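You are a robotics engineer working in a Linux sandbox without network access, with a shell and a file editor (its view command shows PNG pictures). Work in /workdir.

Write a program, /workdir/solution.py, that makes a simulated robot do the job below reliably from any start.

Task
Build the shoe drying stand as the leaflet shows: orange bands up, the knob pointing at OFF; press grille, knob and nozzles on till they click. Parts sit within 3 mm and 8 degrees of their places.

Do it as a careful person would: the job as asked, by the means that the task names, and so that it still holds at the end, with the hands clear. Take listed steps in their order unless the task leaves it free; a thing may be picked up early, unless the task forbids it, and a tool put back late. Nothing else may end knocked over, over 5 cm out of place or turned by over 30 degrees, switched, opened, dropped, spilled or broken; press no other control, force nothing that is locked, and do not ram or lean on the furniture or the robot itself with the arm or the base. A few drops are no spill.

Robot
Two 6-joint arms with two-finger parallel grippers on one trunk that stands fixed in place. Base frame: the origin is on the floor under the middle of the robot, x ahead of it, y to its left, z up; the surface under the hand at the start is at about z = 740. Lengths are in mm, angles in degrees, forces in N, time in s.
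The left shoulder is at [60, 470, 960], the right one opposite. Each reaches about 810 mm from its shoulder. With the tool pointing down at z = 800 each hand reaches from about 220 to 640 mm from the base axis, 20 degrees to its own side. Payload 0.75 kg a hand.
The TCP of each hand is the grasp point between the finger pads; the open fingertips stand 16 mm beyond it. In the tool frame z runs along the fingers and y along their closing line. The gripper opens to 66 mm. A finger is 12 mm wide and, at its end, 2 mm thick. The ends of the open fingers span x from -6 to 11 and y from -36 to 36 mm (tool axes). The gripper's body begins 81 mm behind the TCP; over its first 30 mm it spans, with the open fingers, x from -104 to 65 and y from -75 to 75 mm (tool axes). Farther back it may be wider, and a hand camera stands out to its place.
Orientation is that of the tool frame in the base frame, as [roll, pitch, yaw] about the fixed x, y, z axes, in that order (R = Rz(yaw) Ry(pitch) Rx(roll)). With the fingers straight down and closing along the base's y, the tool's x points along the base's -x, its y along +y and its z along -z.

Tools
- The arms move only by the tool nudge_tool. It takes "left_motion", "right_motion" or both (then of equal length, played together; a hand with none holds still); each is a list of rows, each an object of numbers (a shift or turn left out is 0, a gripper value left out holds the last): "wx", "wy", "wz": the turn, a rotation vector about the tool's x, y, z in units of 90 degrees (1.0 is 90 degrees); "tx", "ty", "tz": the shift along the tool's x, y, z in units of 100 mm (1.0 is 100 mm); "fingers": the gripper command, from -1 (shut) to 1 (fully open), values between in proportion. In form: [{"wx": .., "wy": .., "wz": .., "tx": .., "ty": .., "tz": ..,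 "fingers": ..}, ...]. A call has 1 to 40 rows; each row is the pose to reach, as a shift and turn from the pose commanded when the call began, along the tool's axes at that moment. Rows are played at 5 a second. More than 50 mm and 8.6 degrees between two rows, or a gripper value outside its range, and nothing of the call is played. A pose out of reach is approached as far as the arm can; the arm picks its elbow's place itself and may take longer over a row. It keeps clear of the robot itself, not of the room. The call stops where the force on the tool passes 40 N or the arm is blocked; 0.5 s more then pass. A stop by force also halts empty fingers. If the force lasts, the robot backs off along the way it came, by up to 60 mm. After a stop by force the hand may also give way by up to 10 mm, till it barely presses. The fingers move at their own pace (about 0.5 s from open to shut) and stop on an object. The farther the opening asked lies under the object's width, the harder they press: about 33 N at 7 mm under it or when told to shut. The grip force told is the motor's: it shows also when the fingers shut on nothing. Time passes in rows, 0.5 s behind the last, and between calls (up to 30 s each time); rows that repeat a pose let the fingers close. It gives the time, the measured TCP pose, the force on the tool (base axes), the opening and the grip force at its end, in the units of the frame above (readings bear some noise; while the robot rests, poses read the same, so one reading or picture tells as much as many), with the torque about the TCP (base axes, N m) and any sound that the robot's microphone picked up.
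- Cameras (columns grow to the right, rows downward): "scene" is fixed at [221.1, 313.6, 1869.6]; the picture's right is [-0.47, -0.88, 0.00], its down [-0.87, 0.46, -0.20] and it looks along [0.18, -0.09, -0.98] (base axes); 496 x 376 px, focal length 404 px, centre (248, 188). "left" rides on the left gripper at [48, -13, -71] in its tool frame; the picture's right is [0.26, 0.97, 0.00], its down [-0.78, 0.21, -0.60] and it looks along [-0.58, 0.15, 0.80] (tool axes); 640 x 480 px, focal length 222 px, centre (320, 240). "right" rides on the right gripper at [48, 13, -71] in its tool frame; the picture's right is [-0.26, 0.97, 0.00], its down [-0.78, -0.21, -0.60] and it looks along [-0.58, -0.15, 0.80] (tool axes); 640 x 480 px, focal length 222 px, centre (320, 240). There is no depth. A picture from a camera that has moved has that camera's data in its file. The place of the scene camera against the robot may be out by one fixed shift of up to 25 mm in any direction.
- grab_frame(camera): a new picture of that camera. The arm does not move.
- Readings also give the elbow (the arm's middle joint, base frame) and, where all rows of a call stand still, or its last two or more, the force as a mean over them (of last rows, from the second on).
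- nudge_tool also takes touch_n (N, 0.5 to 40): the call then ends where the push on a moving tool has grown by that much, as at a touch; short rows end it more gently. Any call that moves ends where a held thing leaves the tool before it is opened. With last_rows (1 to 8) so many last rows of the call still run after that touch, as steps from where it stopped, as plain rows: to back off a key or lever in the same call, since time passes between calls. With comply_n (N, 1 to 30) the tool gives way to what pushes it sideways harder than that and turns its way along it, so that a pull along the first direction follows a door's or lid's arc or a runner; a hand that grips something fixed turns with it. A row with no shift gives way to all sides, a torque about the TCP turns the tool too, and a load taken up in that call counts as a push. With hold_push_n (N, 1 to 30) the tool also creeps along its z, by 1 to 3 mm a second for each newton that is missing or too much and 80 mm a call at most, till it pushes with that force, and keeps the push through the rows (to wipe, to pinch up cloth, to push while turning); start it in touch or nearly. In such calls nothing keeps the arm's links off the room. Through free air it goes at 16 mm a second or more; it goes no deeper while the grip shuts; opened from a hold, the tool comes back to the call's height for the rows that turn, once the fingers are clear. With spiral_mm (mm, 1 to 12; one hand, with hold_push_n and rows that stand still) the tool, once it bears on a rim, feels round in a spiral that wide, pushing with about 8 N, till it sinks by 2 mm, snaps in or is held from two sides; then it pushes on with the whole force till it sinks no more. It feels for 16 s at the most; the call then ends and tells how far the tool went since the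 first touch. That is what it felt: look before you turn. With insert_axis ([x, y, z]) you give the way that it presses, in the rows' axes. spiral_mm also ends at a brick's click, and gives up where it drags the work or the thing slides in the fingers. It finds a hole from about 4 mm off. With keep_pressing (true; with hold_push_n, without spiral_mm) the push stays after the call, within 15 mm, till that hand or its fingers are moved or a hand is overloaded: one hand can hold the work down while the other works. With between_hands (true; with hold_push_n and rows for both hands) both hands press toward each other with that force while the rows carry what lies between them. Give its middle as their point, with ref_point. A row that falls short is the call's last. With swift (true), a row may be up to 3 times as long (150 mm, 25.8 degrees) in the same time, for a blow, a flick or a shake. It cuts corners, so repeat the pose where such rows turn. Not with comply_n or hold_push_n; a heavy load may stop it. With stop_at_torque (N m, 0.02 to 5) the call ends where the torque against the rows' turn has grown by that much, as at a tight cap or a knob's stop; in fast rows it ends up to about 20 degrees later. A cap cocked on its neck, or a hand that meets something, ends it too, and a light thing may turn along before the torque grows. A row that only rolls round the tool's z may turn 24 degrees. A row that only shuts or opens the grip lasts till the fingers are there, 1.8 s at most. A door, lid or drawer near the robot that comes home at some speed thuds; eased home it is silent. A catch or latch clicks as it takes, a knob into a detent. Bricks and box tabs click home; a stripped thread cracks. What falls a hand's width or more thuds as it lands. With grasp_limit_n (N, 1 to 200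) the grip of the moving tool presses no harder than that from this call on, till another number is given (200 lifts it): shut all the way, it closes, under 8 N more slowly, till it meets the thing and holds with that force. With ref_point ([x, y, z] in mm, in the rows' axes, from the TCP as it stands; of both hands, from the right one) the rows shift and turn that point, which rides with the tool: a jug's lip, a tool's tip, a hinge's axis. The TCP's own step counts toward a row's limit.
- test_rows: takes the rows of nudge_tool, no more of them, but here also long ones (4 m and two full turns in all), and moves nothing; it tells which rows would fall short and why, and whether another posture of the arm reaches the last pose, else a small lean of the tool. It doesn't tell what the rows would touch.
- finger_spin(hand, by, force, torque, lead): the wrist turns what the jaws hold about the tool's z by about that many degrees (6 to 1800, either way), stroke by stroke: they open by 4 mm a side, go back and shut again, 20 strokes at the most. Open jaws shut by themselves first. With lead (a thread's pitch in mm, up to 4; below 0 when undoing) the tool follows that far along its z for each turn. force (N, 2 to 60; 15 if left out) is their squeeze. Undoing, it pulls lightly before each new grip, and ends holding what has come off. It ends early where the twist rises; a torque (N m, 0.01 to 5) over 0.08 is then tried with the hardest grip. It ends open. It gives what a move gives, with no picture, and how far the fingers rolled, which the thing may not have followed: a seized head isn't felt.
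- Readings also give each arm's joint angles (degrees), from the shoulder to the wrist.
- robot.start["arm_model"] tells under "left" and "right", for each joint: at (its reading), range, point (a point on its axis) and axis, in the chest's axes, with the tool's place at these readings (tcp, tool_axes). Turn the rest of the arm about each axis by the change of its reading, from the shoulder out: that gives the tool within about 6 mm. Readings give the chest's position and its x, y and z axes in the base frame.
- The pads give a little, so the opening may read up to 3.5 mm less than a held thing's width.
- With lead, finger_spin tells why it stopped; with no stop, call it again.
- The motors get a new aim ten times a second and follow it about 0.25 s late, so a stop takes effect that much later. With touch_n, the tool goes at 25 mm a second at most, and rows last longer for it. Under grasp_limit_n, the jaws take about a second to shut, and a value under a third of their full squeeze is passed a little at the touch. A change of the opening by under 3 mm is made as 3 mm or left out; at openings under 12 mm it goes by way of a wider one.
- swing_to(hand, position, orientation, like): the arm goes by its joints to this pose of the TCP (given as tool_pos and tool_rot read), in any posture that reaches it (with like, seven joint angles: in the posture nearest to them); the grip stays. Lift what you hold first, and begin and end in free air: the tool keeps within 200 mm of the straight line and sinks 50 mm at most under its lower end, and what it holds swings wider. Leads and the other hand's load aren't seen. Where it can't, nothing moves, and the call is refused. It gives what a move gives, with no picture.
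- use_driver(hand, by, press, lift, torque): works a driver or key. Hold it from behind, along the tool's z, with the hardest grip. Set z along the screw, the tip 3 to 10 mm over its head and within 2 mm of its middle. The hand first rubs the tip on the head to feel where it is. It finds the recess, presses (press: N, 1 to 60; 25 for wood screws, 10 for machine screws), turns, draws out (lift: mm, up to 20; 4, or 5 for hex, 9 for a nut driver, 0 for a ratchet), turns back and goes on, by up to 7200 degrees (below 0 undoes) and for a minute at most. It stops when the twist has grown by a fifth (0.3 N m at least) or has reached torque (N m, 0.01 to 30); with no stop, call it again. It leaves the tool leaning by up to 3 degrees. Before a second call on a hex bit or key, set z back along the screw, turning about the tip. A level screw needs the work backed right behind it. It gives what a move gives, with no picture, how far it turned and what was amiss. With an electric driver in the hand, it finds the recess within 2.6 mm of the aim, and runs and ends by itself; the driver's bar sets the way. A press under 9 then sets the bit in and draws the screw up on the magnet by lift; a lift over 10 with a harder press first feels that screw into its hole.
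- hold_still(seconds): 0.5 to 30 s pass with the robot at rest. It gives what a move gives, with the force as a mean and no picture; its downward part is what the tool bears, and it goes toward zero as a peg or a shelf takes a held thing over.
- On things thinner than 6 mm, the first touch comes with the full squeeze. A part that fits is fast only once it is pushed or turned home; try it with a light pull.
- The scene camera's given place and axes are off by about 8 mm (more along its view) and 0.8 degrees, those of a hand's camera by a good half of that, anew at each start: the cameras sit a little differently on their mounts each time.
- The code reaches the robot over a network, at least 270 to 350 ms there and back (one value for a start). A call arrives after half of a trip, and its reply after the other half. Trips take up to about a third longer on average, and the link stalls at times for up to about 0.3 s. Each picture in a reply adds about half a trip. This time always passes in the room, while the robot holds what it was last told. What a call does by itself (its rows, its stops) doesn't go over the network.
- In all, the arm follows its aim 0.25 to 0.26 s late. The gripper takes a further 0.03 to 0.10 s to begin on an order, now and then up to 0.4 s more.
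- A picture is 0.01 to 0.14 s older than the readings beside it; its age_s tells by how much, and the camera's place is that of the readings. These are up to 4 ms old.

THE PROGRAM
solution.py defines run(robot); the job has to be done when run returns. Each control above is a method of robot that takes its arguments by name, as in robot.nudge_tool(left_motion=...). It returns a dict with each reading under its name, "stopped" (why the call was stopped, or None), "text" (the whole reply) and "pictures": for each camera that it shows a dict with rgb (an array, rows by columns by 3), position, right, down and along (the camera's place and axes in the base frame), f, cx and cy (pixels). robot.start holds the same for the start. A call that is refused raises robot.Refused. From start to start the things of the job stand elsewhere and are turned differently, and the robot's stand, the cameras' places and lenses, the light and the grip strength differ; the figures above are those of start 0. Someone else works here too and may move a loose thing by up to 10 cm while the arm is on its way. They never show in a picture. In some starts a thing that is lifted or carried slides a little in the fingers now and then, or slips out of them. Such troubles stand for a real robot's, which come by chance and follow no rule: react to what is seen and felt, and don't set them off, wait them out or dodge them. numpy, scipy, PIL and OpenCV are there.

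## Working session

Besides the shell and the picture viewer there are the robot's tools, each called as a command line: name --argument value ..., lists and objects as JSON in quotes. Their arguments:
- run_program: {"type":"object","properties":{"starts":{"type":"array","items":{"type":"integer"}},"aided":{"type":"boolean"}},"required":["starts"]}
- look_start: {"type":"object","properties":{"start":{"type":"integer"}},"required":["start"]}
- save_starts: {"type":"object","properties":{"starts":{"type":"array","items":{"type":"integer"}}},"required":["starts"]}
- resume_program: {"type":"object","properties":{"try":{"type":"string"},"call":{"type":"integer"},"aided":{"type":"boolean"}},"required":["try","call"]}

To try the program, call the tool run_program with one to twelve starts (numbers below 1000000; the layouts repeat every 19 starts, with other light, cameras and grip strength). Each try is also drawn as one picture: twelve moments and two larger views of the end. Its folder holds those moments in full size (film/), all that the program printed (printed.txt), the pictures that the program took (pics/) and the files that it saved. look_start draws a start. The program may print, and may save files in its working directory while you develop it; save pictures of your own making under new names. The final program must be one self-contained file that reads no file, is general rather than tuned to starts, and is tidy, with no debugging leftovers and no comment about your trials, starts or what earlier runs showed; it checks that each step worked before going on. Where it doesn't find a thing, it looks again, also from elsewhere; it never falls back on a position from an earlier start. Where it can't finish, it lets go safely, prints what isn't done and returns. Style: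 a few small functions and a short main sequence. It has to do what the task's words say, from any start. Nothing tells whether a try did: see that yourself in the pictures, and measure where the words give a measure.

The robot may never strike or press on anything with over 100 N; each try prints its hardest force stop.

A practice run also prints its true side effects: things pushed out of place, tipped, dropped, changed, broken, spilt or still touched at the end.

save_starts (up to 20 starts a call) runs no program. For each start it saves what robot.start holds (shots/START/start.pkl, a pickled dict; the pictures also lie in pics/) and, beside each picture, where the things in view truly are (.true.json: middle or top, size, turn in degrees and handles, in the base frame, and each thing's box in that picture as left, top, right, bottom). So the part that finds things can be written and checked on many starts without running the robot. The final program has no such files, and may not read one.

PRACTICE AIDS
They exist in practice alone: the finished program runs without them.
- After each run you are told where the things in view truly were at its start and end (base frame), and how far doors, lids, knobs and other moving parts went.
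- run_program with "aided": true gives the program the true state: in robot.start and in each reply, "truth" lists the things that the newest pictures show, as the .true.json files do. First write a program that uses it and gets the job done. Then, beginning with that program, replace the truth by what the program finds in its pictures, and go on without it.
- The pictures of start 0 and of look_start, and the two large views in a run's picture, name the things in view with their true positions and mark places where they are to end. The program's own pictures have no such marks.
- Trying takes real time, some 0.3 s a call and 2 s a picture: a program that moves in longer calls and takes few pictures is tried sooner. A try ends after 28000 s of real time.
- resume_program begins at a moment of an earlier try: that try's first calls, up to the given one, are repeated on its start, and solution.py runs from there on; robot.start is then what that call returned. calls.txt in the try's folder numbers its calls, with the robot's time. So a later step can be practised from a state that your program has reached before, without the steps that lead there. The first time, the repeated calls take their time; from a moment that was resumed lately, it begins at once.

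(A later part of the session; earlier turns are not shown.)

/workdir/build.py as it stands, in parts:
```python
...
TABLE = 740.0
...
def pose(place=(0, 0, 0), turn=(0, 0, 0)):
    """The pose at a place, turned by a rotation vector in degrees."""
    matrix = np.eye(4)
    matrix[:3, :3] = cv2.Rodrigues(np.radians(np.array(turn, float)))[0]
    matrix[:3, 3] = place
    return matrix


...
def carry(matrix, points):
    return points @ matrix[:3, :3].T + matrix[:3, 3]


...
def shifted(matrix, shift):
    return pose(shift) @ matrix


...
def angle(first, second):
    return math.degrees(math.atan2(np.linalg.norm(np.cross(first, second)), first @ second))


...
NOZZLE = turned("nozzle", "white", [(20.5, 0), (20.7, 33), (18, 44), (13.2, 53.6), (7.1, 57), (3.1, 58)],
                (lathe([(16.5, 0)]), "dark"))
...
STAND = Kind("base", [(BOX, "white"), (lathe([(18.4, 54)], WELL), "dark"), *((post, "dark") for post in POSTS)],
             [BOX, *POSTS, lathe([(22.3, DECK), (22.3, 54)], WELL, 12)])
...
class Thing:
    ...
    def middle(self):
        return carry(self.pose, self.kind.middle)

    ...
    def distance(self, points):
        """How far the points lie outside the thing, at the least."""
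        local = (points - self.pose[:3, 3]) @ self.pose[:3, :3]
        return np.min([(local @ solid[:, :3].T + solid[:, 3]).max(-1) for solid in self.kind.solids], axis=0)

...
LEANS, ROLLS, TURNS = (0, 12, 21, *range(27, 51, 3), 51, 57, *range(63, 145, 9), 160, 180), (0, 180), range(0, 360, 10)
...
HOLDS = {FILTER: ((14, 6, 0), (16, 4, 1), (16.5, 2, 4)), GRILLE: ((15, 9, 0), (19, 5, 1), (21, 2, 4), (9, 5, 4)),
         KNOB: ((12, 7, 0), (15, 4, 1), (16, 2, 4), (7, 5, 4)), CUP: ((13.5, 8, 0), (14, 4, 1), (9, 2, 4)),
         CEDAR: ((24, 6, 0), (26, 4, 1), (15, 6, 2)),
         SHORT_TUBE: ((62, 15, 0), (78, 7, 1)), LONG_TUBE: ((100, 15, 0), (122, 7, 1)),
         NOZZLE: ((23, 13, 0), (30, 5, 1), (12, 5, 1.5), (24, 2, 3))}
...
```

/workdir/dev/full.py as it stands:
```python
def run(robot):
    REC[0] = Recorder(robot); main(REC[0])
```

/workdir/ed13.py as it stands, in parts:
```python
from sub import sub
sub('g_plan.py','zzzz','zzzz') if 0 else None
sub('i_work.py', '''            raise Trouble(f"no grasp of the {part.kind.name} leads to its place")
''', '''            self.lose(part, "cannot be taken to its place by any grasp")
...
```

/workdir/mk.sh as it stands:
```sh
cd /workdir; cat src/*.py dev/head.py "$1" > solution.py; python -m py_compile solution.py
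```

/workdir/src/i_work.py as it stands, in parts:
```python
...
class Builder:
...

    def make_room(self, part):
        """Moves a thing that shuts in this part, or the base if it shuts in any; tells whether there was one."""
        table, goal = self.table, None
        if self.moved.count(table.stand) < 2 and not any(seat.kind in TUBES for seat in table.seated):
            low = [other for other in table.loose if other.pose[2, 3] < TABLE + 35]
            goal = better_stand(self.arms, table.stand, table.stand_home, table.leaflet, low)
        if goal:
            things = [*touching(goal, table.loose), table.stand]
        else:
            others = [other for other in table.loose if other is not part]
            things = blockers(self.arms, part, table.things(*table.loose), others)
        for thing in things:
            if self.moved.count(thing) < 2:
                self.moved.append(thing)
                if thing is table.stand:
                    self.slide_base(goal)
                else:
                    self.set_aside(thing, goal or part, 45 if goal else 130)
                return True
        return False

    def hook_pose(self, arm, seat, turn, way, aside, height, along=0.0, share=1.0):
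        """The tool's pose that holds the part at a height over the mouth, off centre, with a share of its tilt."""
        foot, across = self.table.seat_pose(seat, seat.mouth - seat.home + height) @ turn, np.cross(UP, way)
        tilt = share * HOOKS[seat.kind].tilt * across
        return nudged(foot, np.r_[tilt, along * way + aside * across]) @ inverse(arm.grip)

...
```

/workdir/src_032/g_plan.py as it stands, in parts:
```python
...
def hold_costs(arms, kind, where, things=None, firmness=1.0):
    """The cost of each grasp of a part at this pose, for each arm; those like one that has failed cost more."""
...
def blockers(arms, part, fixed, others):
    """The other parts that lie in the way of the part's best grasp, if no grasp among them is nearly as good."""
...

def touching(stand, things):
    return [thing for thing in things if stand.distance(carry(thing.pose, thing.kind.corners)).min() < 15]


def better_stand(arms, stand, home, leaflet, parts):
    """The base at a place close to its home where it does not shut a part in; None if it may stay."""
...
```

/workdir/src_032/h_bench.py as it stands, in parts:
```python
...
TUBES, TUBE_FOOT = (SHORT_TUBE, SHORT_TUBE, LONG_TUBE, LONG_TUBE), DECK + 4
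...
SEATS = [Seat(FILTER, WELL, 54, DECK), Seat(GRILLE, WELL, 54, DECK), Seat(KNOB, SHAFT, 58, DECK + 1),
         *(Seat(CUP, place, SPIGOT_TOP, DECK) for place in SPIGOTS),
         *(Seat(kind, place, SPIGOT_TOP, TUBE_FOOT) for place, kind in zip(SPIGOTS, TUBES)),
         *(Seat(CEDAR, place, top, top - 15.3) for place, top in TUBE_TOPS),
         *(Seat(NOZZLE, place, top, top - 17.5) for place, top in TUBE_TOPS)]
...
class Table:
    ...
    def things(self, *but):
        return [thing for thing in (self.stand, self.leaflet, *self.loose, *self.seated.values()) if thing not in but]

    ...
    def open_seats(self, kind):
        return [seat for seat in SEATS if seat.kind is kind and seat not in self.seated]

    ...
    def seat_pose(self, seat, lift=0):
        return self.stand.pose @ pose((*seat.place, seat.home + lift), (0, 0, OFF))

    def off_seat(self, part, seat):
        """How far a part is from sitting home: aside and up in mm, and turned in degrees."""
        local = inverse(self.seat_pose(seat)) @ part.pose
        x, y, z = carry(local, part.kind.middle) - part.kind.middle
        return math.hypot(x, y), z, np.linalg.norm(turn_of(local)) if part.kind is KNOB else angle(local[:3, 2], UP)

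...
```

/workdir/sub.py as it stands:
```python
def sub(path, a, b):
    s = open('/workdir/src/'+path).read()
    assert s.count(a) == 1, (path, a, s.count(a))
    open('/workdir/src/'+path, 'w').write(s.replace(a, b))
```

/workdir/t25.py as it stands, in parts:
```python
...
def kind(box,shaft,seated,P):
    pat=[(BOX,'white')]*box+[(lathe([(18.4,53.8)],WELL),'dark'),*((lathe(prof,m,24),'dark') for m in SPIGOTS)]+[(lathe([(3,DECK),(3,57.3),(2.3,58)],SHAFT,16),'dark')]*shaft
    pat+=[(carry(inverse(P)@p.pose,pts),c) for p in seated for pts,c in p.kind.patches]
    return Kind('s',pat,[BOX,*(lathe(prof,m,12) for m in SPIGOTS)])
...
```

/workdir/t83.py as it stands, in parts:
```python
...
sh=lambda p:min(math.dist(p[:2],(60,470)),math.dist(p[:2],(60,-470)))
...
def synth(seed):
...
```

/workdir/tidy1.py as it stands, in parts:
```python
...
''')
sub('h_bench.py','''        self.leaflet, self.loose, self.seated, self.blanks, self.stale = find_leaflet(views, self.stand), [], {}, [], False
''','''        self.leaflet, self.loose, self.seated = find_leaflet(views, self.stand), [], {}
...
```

```bash
sleep 330; cd /workdir; pgrep -f t83.py | wc -l; cat /tmp/s1.txt /tmp/s2.txt | grep -c SEED; cat > t84.py <<'EOF'
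import re,sys
txt=''.join(open(f).read() for f in sys.argv[1:])
for blk in txt.split('SEED ')[1:]:
    L=blk.rstrip().split('\n'); costs=[int(c) for c in re.findall(r'\((\d+),r',L[0])]
    if '!!' in L[0] or '*' in L[0] or max(costs+[0])>13:
        print(re.sub(r' (fil|gri|kno|dri|sho|lon|ced|noz)[LR]>?(?= |$)','',L[0])[:230])
        for l in L[1:]:
            if 'cost' in l and float(l.split('cost ')[1].split()[0])>13: print(l[:190])
EOF
python t84.py /tmp/s1.txt /tmp/s2.txt
```

```text
1
59
18 56s base [529.  96.] yaw 87  filL>(5,r15)* BASE[-39.   0.   0.]* knoL(6,r8) nozR>(6,r18)
22 60s base [548.  99.] yaw -88  BASE[-26.  13.   0.]* nozL(7,r12)
24 58s base [497. 240.] yaw -88  nozL>(18,r3)
    nozzle [601.  17.] to [344. 736.] cost 18.2 pick 12.5 bare 9.5 free 2.2 lean 46 tilt 0.50 room 3.0 ['drip cup', 'long tube'] drop room 40.0
26 40s base [509.  79.] yaw -90  cedL(30,r-3)
    cedar insert [618. 134.] to [541. 123.] cost 30.4 pick 27.7 bare 5.6 free 0.2 lean 21 tilt 0.00 room -2.6 ['short tube'] drop room 11.9
28 51s base [565. 146.] yaw 88  filR>(5,r15) nozR>(7,r9) nozR>(14,r6)
    nozzle [ 694. -160.] to [364. -86.] cost 13.8 pick 8.8 bare 8.8 free 6.4 lean 31 tilt -0.50 room 5.9 ['base', 'leaflet', 'nozzle'] drop room 40.0
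7 51s base [529. 197.] yaw 76  filR>(5,r8) knoL>(16,r3)
    knob [636. 181.] to [344. 434.] cost 15.7 pick 9.9 bare 9.9 free 0.2 lean 21 tilt 0.00 room 3.0 ['base'] drop room 40.0
33 57s base [523. 147.] yaw 100  shoL(6,r16) nozL>(14,r6)
    nozzle [756. 553.] to [424. 409.] cost 14.4 pick 9.5 bare 9.5 free 7.5 lean 31 tilt -0.50 room 5.9 ['base', 'leaflet', 'nozzle'] drop room 36.1
35 46s base [523. 175.] yaw -88  nozL[!!the nozzle cannot be taken to its place  [665.  92.]]
37 43s base [569. 241.] yaw -71  knoL(15,r2) cedL(8,r4)
    knob [720. 225.] to [560. 144.] cost 15.1 pick 11.5 bare 11.5 free 1.9 lean 45 tilt 0.00 room 2.2 ['base'] drop room 10.5
39 36s base [549.  50.] yaw -90  nozL>(15,r6)
    nozzle [757. 388.] to [374. 199.] cost 15.2 pick 10.7 bare 10.7 free 8.3 lean 31 tilt -0.50 room 5.9 ['base', 'leaflet', 'nozzle'] drop room 40.0
41 46s base [561.  95.] yaw -92  nozR>* nozR>(7,r17)
47 40s base [535. 137.] yaw -115  nozL[!!the nozzle cannot be taken to its place  [659.  86.]]
```

```bash
cd /workdir && cat > ed14.py <<'EOF'
from sub import sub
s=open('/workdir/src/i_work.py').read()
a=s.index('    def make_room(self, part):'); b=s.index('    def hook_pose(')
sub('i_work.py', s[a:b], '''    def errands(self, part):
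        """The things to move before this part is taken, each with its move: the base, if it shuts a part in, parts
        that the building would wall in, and their neighbours and this part's where they leave no room for the hand."""
        table, fixed = self.table, self.table.things(*self.table.loose)
        low = [other for other in table.loose if other.pose[2, 3] < TABLE + 35]
        if self.moved.count(table.stand) < 2 and not any(seat.kind in TUBES for seat in table.seated):
            if goal := better_stand(self.arms, table.stand, table.stand_home, table.leaflet, low):
                for thing in touching(goal, table.loose):
                    yield thing, partial(self.set_aside, thing, goal, 45)
                yield table.stand, partial(self.slide_base, goal)
        early = (other for other in low if walled_in(self.arms, other, fixed, table.built_before(other.kind)))
        for wanted in (part,) if table.seated else (*early, part):
            for thing in blockers(self.arms, wanted, fixed, [other for other in table.loose if other is not wanted]):
                yield thing, partial(self.set_aside, thing, wanted, 130)
            if wanted is not part:
                yield wanted, partial(self.set_aside, wanted, table.stand, 130)

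    def make_room(self, part):
        """Runs the first errand for a thing that has not been moved too often; tells whether there was one."""
        for thing, move in self.errands(part):
            if self.moved.count(thing) < 2:
                self.moved.append(thing)
                move()
                return True
        return False

''')
sub('g_plan.py', '''def touching(stand, things):
''', '''def walled_in(arms, part, fixed, built):
    """Whether a part will be much harder to take once these parts have been built onto the base."""
    later = hold_costs(arms, part.kind, part.pose, fixed + built).min()
    return later > 5 and later > hold_costs(arms, part.kind, part.pose, fixed).min() + 2


def touching(stand, things):
''')
sub('h_bench.py', '''    def off_seat(self, part, seat):
''', '''    def built_before(self, kind):
        """The parts as they will sit on the base when the last one of this kind is due."""
        return [Thing(seat.kind, self.seat_pose(seat)) for seat in SEATS[:SEATS.index(self.open_seats(kind)[-1])]]

    def off_seat(self, part, seat):
''')
EOF
python ed14.py; python -c "import lib"; (python t83.py 18 22 24 26 28 7 > /tmp/s1.txt 2>&1 &); sleep 3; python t83.py 33 35 37 39 41 47 > /tmp/s2.txt 2>&1; sleep 20; cat /tmp/s1.txt /tmp/s2.txt | cut -c1-260
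```

```text
SEED 18 64s base [529.  96.] yaw 87  filL>(5,r15)* BASE[-39.   0.   0.]* filL griL knoL(6,r8) driR driR driL driL shoR shoL lonR lonL cedR cedR cedR> cedL cedL nozR nozR>(6,r18) nozR nozL nozL
SEED 22 64s base [548.  99.] yaw -88  BASE[-26.  13.   0.]* filL griL knoL driL driL driL driL shoL shoR> shoL lonL lonR cedL cedL cedL cedR nozL nozL(7,r12) nozR nozR
    nozzle [663. 235.] to [552. 157.] cost 7.2 pick 3.8 bare 3.8 free 2.7 lean 33 tilt 0.34 room 12.4 [] drop room 12.7
SEED 24 77s base [497. 240.] yaw -88  nozL>(14,r4)* filL griL knoL driL driL driL driR> driL shoL shoL lonL lonR> lonL cedL cedL cedL cedL nozL nozL nozL nozR> nozL
    nozzle [601.  17.] to [314. 766.] cost 13.6 pick 10.0 bare 10.0 free 3.0 lean 33 tilt 0.34 room 4.4 ['base'] drop room 40.0
SEED 26 53s base [509.  79.] yaw -90  cedL>(7,r5)* filL griL knoR driL driR> driL driR driR shoL shoR> shoL lonL lonR cedL cedL cedR cedR nozL nozL nozR nozR
    cedar insert [618. 134.] to [364. 497.] cost 7.5 pick 6.7 bare 6.7 free 0.2 lean 21 tilt 0.00 room 4.9 ['base'] drop room 40.0
SEED 28 54s base [565. 146.] yaw 88  filR>(5,r15) filL griL knoL driR driL driL driL shoR shoR> shoL lonR> lonL lonL cedR cedL cedL cedL nozR>(7,r9) nozR nozR nozR>(14,r6) nozL nozL
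    nozzle [ 739. -258.] to [ 364. -116.] cost 7.2 pick 3.1 bare 2.9 free 2.7 lean 37 tilt -0.17 room 8.9 ['base', 'leaflet', 'nozzle'] drop room 24.1
    nozzle [ 694. -160.] to [364. -86.] cost 13.8 pick 8.8 bare 8.8 free 6.4 lean 31 tilt -0.50 room 5.9 ['base', 'leaflet', 'nozzle'] drop room 40.0
SEED 33 64s base [523. 147.] yaw 100  filL griL knoR> knoL driR driR> driL driR> driL driL shoL(6,r16) shoL lonR> lonL lonL cedL cedL cedL cedL nozR nozR nozL>(14,r6) nozL nozL
    nozzle [756. 553.] to [424. 409.] cost 14.4 pick 9.5 bare 9.5 free 7.5 lean 31 tilt -0.50 room 5.9 ['base', 'leaflet', 'nozzle'] drop room 36.1
SEED 35 52s base [523. 175.] yaw -88  filL griL knoL driL driL driL driL shoL shoR> shoL lonL lonR cedL cedL cedR> cedL cedR> cedL nozL nozL[!!the nozzle cannot be taken to its place  [665.  92.]] nozR
SEED 37 53s base [569. 241.] yaw -71  filL griL knoL(15,r2) driL driL driR> driL driR> driL shoL shoL lonL lonL cedL cedL cedL cedL(8,r4) nozL nozL nozR> nozL nozR> nozL
    knob [720. 225.] to [560. 144.] cost 15.1 pick 11.5 bare 11.5 free 1.9 lean 45 tilt 0.00 room 2.2 ['base'] drop room 10.5
    cedar insert [663. 306.] to [643. 126.] cost 7.5 pick 3.9 bare 1.1 free 0.1 lean 36 tilt 0.00 room 3.9 ['base', 'short tube'] drop room 6.8
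SEED 39 47s base [549.  50.] yaw -90  filL griL knoR> knoR driL driL driR driR shoL shoL lonL lonR cedL cedL cedR cedR nozL nozL nozL>(15,r6) nozL nozL> nozR
    nozzle [757. 388.] to [374. 199.] cost 15.2 pick 10.7 bare 10.7 free 8.3 lean 31 tilt -0.50 room 5.9 ['base', 'leaflet', 'nozzle'] drop room 40.0
SEED 41 55s base [561.  95.] yaw -92  filL griL knoL driL driL driR> driL driR shoL shoR> shoL lonL lonR cedL cedL cedL cedR nozL nozL nozR>* nozR>(7,r17) nozL nozR
SEED 47 53s base [535. 137.] yaw -115  nozL>(13,r3)* filL griL knoL driL driL driL driR shoL shoR> shoL lonR> lonL lonR cedL cedL cedL cedL nozL nozL> nozL nozL nozR
    nozzle [659.  86.] to [314. 148.] cost 12.8 pick 11.5 bare 11.5 free 3.3 lean 39 tilt -0.00 room 2.6 ['base'] drop room 25.7
```

```bash
cd /workdir && cat > t85.py <<'EOF'
from t83 import *
b=synth(35); t=b.table; p=min(t.loose,key=lambda x:math.dist(x.middle[:2],(665,92))); fixed=t.things(*t.loose)
print(p.middle,p.pose[:3,2],'stand',t.stand.distance(carry(p.pose,p.kind.corners)).min(),'leaflet',t.leaflet.distance(carry(p.pose,p.kind.corners)).min(),t.leaflet.pose[:2,3])
for n,T in(('free',None),('leaflet',[t.leaflet]),('stand',[t.stand]),('bare',fixed),('later',fixed+t.built_before(NOZZLE))): 
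    c=hold_costs(b.arms,NOZZLE,p.pose,T); i=np.unravel_index(c.argmin(),c.shape); print(n,c.min(),i[0],HOLDS[NOZZLE][i[1]],LEANS[i[2]],ROLLS[i[3]],TURNS[i[4]])
for x,y in product(range(-39,40,13),repeat=2):
    if math.hypot(x,y)<42:
        S=Thing(STAND,shifted(t.stand.pose,(x,y,0))); c=hold_costs(b.arms,NOZZLE,p.pose,[S,t.leaflet]).min()
        if c<30: print(x,y,round(c,1),[q.kind.name for q in touching(S,t.loose)])
EOF
python t85.py
```

```text
[665.13  91.86 760.7 ] [-0.35 -0.94  0.  ] stand 41.42465618572449 leaflet 43.117636788826154 [736. 128.]
free 9.252626787788016 0 (23, 13, 0) 99 180 40
leaflet 14.630110804385865 0 (24, 2, 3) 90 180 40
stand inf 0 (23, 13, 0) 0 0 0
bare inf 0 (23, 13, 0) 0 0 0
later inf 0 (23, 13, 0) 0 0 0
-39 -13 29.0 ['knob']
-39 0 29.0 ['knob']
-39 13 29.0 ['knob', 'short tube']
```

```bash
cd /workdir && cat > t86.py <<'EOF'
# static feasibility on synthetic layouts
from t83 import *
for seed in range(int(sys.argv[1]),int(sys.argv[2]),2):
    b=synth(seed); t=b.table; fixed=t.things(*t.loose)
    hard=[p for p in t.loose if sh(p.middle)>620 or t.stand.distance(p.middle)<60 or t.leaflet.distance(p.middle)<70]
    costs=[hold_costs(b.arms,p.kind,p.pose,fixed).min() for p in hard]
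    if max(costs+[0])>13:
        goal=better_stand(b.arms,t.stand,t.stand_home,t.leaflet,hard)
        for p,c in zip(hard,costs):
            if c>13:
                c2=hold_costs(b.arms,p.kind,p.pose,[goal or t.stand,t.leaflet]).min(); s=min(((60,470),(60,-470)),key=lambda s:math.dist(s,p.middle[:2])); d=np.r_[p.middle[:2]-s,0]
                print(seed,p.kind.name,p.middle[:2].round(),'sh %.0f base %.0f leaf %.0f'%(sh(p.middle),t.stand.distance(p.middle),t.leaflet.distance(p.middle)),'axis %.0f'%angle(d,p.pose[:3,2]) if p.kind is NOZZLE else '','free %.0f bare %.0f slid %.0f'%(hold_costs(b.arms,p.kind,p.pose).min(),c,c2),(goal.middle-t.stand.middle)[:2].round() if goal else None,'FAIL' if c2>20 else '',flush=True)
    if seed%50<2: print('at',seed,flush=True)
EOF
(timeout 560 python t86.py 100 500 > /tmp/s1.txt 2>&1 &); sleep 3; timeout 560 python t86.py 101 500 > /tmp/s2.txt 2>&1; sleep 5; cat /tmp/s1.txt /tmp/s2.txt | cut -c1-160
```

```text
at 100
132 filter [671. 123.] sh 702 base 64 leaf 98  free 2 bare 29 slid 4 [-39.   0.] 
at 150
162 nozzle [659. 305.] sh 621 base 43 leaf 112 axis 78 free 1 bare 21 slid 1 [-26.   0.] 
170 nozzle [654. -94.] sh 703 base 100 leaf 224 axis 78 free 9 bare 14 slid 14 None 
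at 200
208 knob [660. 111.] sh 699 base 57 leaf 108  free 2 bare 24 slid 6 [-26. -13.] 
238 filter [689. 182.] sh 692 base 49 leaf 90  free 1 bare 19 slid 4 [-26. -26.] 
at 250
276 knob [650.  88.] sh 703 base 44 leaf 124  free 2 bare 34 slid 6 [-39.   0.] 
at 300
340 cedar insert [627.  39.] sh 712 base 33 leaf 99  free 2 bare inf slid 4 [-39.  13.] 
at 350
392 nozzle [ 693. -168.] sh 701 base 205 leaf 126 axis 88 free 9 bare 14 slid 14 None 
400 nozzle [ 676. -115.] sh 711 base 193 leaf 242 axis 86 free 11 bare 15 slid 15 None 
at 400
404 cedar insert [611.  23.] sh 710 base 32 leaf 105  free 2 bare inf slid 4 [-39. -13.] 
412 knob [637.  92.] sh 690 base 37 leaf 129  free 2 bare inf slid 3 [-26. -13.] 
420 nozzle [ 669. -110.] sh 708 base 170 leaf 211 axis 101 free 9 bare 15 slid 15 None 
at 101
109 nozzle [ 681. -133.] sh 706 base 233 leaf 227 axis 101 free 9 bare 14 slid 14 None 
at 151
at 201
at 251
271 knob [666. 166.] sh 678 base 34 leaf 59  free 1 bare 30 slid 3 [-39. -13.] 
285 nozzle [672. 306.] sh 633 base 44 leaf 72 axis 77 free 2 bare 14 slid 3 [-26.   0.] 
at 301
at 351
365 knob [653. 113.] sh 692 base 47 leaf 76  free 1 bare 13 slid 6 [ 0. 13.] 
371 nozzle [653. 174.] sh 662 base 49 leaf 72 axis 49 free 1 bare 26 slid 3 [-26.   0.] 
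397 knob [642. 158.] sh 660 base 37 leaf 76  free 0 bare 17 slid 1 [-39.   0.] 
399 knob [673. 144.] sh 694 base 48 leaf 52  free 2 bare 23 slid 5 [-26.  26.] 
at 401
451 nozzle [669. 166.] sh 680 base 46 leaf 70 axis 134 free 3 bare inf slid 4 [-39.   0.] 
at 451
453 nozzle [ 737. -262.] sh 708 base 217 leaf 243 axis 84 free 9 bare 14 slid 14 None 
497 cedar insert [698. 173.] sh 704 base 31 leaf 78  free 1 bare 29 slid 2 [-39. -13.] 
```

```bash
cd /workdir && (python t8.py 0 1 2 3 4 5 6 7 8 9 > /tmp/p1.txt 2>&1 &); sleep 2; timeout 570 python t8.py 10 11 12 13 14 15 16 17 18 > /tmp/p2.txt 2>&1; echo
```

```text
(no output)
```

```bash
cd /workdir && sleep 45; cat /tmp/p1.txt /tmp/p2.txt | cut -c1-200; python mkfinal.py /tmp/final.py
```

```text
0 79s  filL griL knoL driL driL driL driL shoL shoL lonL lonL cedL cedL cedL cedR> cedL nozL nozL nozL(3,r7) nozR
1 52s  filL griL knoR> knoL driL driL driR> driL driR shoL shoL(5,r15) lonL lonL cedL cedL cedL cedR nozL nozL nozR nozR
2 48s  filL griL knoL driL driL driL driL shoL shoL lonL lonL cedL cedL cedR> cedL cedR> cedL nozL nozL nozR> nozL nozR
    nozzle [649.  47.] to [394. 602.] cost 13.8 pick 9.5 bare 8.4 free 5.4 lean 46 tilt 0.17 room 3.5 ['base', 'long tube'] drop room 40.0
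3 44s  filL griL knoL driL driL driL driR> driL shoL shoL lonL lonL cedL cedL cedL cedR> cedL nozL nozL nozL nozL>(14,r4) nozL
4 44s  filL griL knoL driR> driL driL driL driL shoL shoL lonR> lonL lonL cedL cedR> cedL cedL cedL nozR nozL> nozL nozL nozL
5 77s  filL griL knoL driR driL driL driL shoR shoL lonR> lonL lonL cedR cedL cedL cedL nozR>(7,r19) nozL nozL nozL nozL
6 60s  filL griL knoL driL driL driL driL shoL shoR> shoL lonL lonL cedL cedL cedL cedL nozL nozL nozR> nozL nozR> nozL
    nozzle [625. 377.] to [344. 601.] cost 9.3 pick 5.6 bare 5.6 free 0.1 lean 18 tilt 0.00 room 2.7 ['base'] drop room 40.0
7 51s  filL griL knoL driL driL driL driR> driL shoL shoL lonL lonR cedL cedL cedR> cedL cedR> cedL nozL nozL>(9,r3) nozL nozL nozR
8 47s  filR> filL griL knoL driL driL driR> driL driR> driL shoL shoL lonL lonR> lonL cedL cedL cedL cedL nozL nozL nozR> nozL nozR> nozL
    nozzle [642. 247.] to [314. 669.] cost 8.0 pick 5.1 bare 5.1 free 0.4 lean 18 tilt 0.00 room 6.4 ['base'] drop room 38.4
    knob [608.  23.] to [314. -21.] cost 9.6 pick 6.3 bare 6.2 free 2.3 lean 51 tilt 0.00 room 11.0 ['base', 'drip cup'] drop room 11.2
9 67s  nozL>(8,r6)* filL griL knoR>(10,r11) knoL driL driL driR> driL driL shoL shoL lonL lonR> lonL cedL cedL cedL cedR> cedL nozL nozL nozL nozL
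    short tube [668. -33.] to [364.   3.] cost 7.9 pick 4.6 bare 4.6 free 4.6 lean 57 tilt 0.00 room 40.0 [] drop room 16.5
    nozzle [692. 280.] to [364. 123.] cost 9.6 pick 5.7 bare 5.7 free 2.3 lean 22 tilt 0.34 room 7.0 ['base', 'knob'] drop room 40.0
10 70s  cedL>(6,r7)* filL griL knoL driL driL driL driL shoR>(8,r40) shoL shoL lonL lonL cedL cedL cedL cedL nozR nozR> nozL nozL>(10,r7) nozL nozL
11 60s  filR> filL griL knoL driL driL driL driR> driL shoL shoR> shoL lonL lonL cedL cedL cedL cedL nozL nozL> nozL nozL nozR> nozL
    knob [685. 126.] to [364. 138.] cost 8.0 pick 4.6 bare 4.6 free 3.0 lean 42 tilt 0.00 room 14.2 [] drop room 15.6
    nozzle [ 676. -126.] to [ 364. -162.] cost 16.9 pick 11.5 bare 11.5 free 8.4 lean 30 tilt 0.50 room 15.9 [] drop room 40.0
12 112s  cedL>* BASE[-39.   0.   0.]* lonR>* filR> filL griL knoL>(8,r14) knoL driL driL driR> driL driR shoL shoR> shoL lonL lonR cedL cedL cedL cedR nozL nozL> nozL nozR nozR>(17,r16) nozR
13 53s  filL griL knoL> knoL driL driL driR> driL driR>(6,r14) driL shoL shoR> shoL lonL lonL cedL cedL cedL cedR>(6,r40) cedL nozL nozL nozL nozR
14 48s  filL griL knoL> knoL driR driR> driL driL driL shoL shoL lonL lonL cedL cedL cedL cedL nozR nozR> nozL nozL nozL
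15 51s  filL griL knoL driL driL driL driR> driL shoL shoR> shoL lonL lonL cedL cedL cedL cedR> cedL nozL nozL>(6,r23) nozL nozR> nozL nozR
    nozzle [686. 190.] to [484. 428.] cost 7.8 pick 6.7 bare 6.7 free 2.3 lean 34 tilt -0.17 room 9.0 ['base'] drop room 33.9
16 62s  nozL>(8,r9)* filL griL knoL driL driL driR> driL driR shoL shoL lonL lonR cedL cedL cedL cedR nozL nozL nozR nozR> nozR
17 49s  filL griL knoL driL driL driL driR shoL shoL lonL lonR cedL cedL cedL cedL nozL nozL nozR>(6,r18) nozL nozR
18 40s  filL griL knoR driL driL driL driR shoL shoR> shoL lonL lonR cedL cedL cedR> cedL cedR nozL nozL nozR nozR
1665 lines; note 0 open 0 ; over 120: 0 longest 120
```

```bash
cd /workdir && cp -r src src_034 && bash mk.sh dev/full.py
```

```text
(no output)
```

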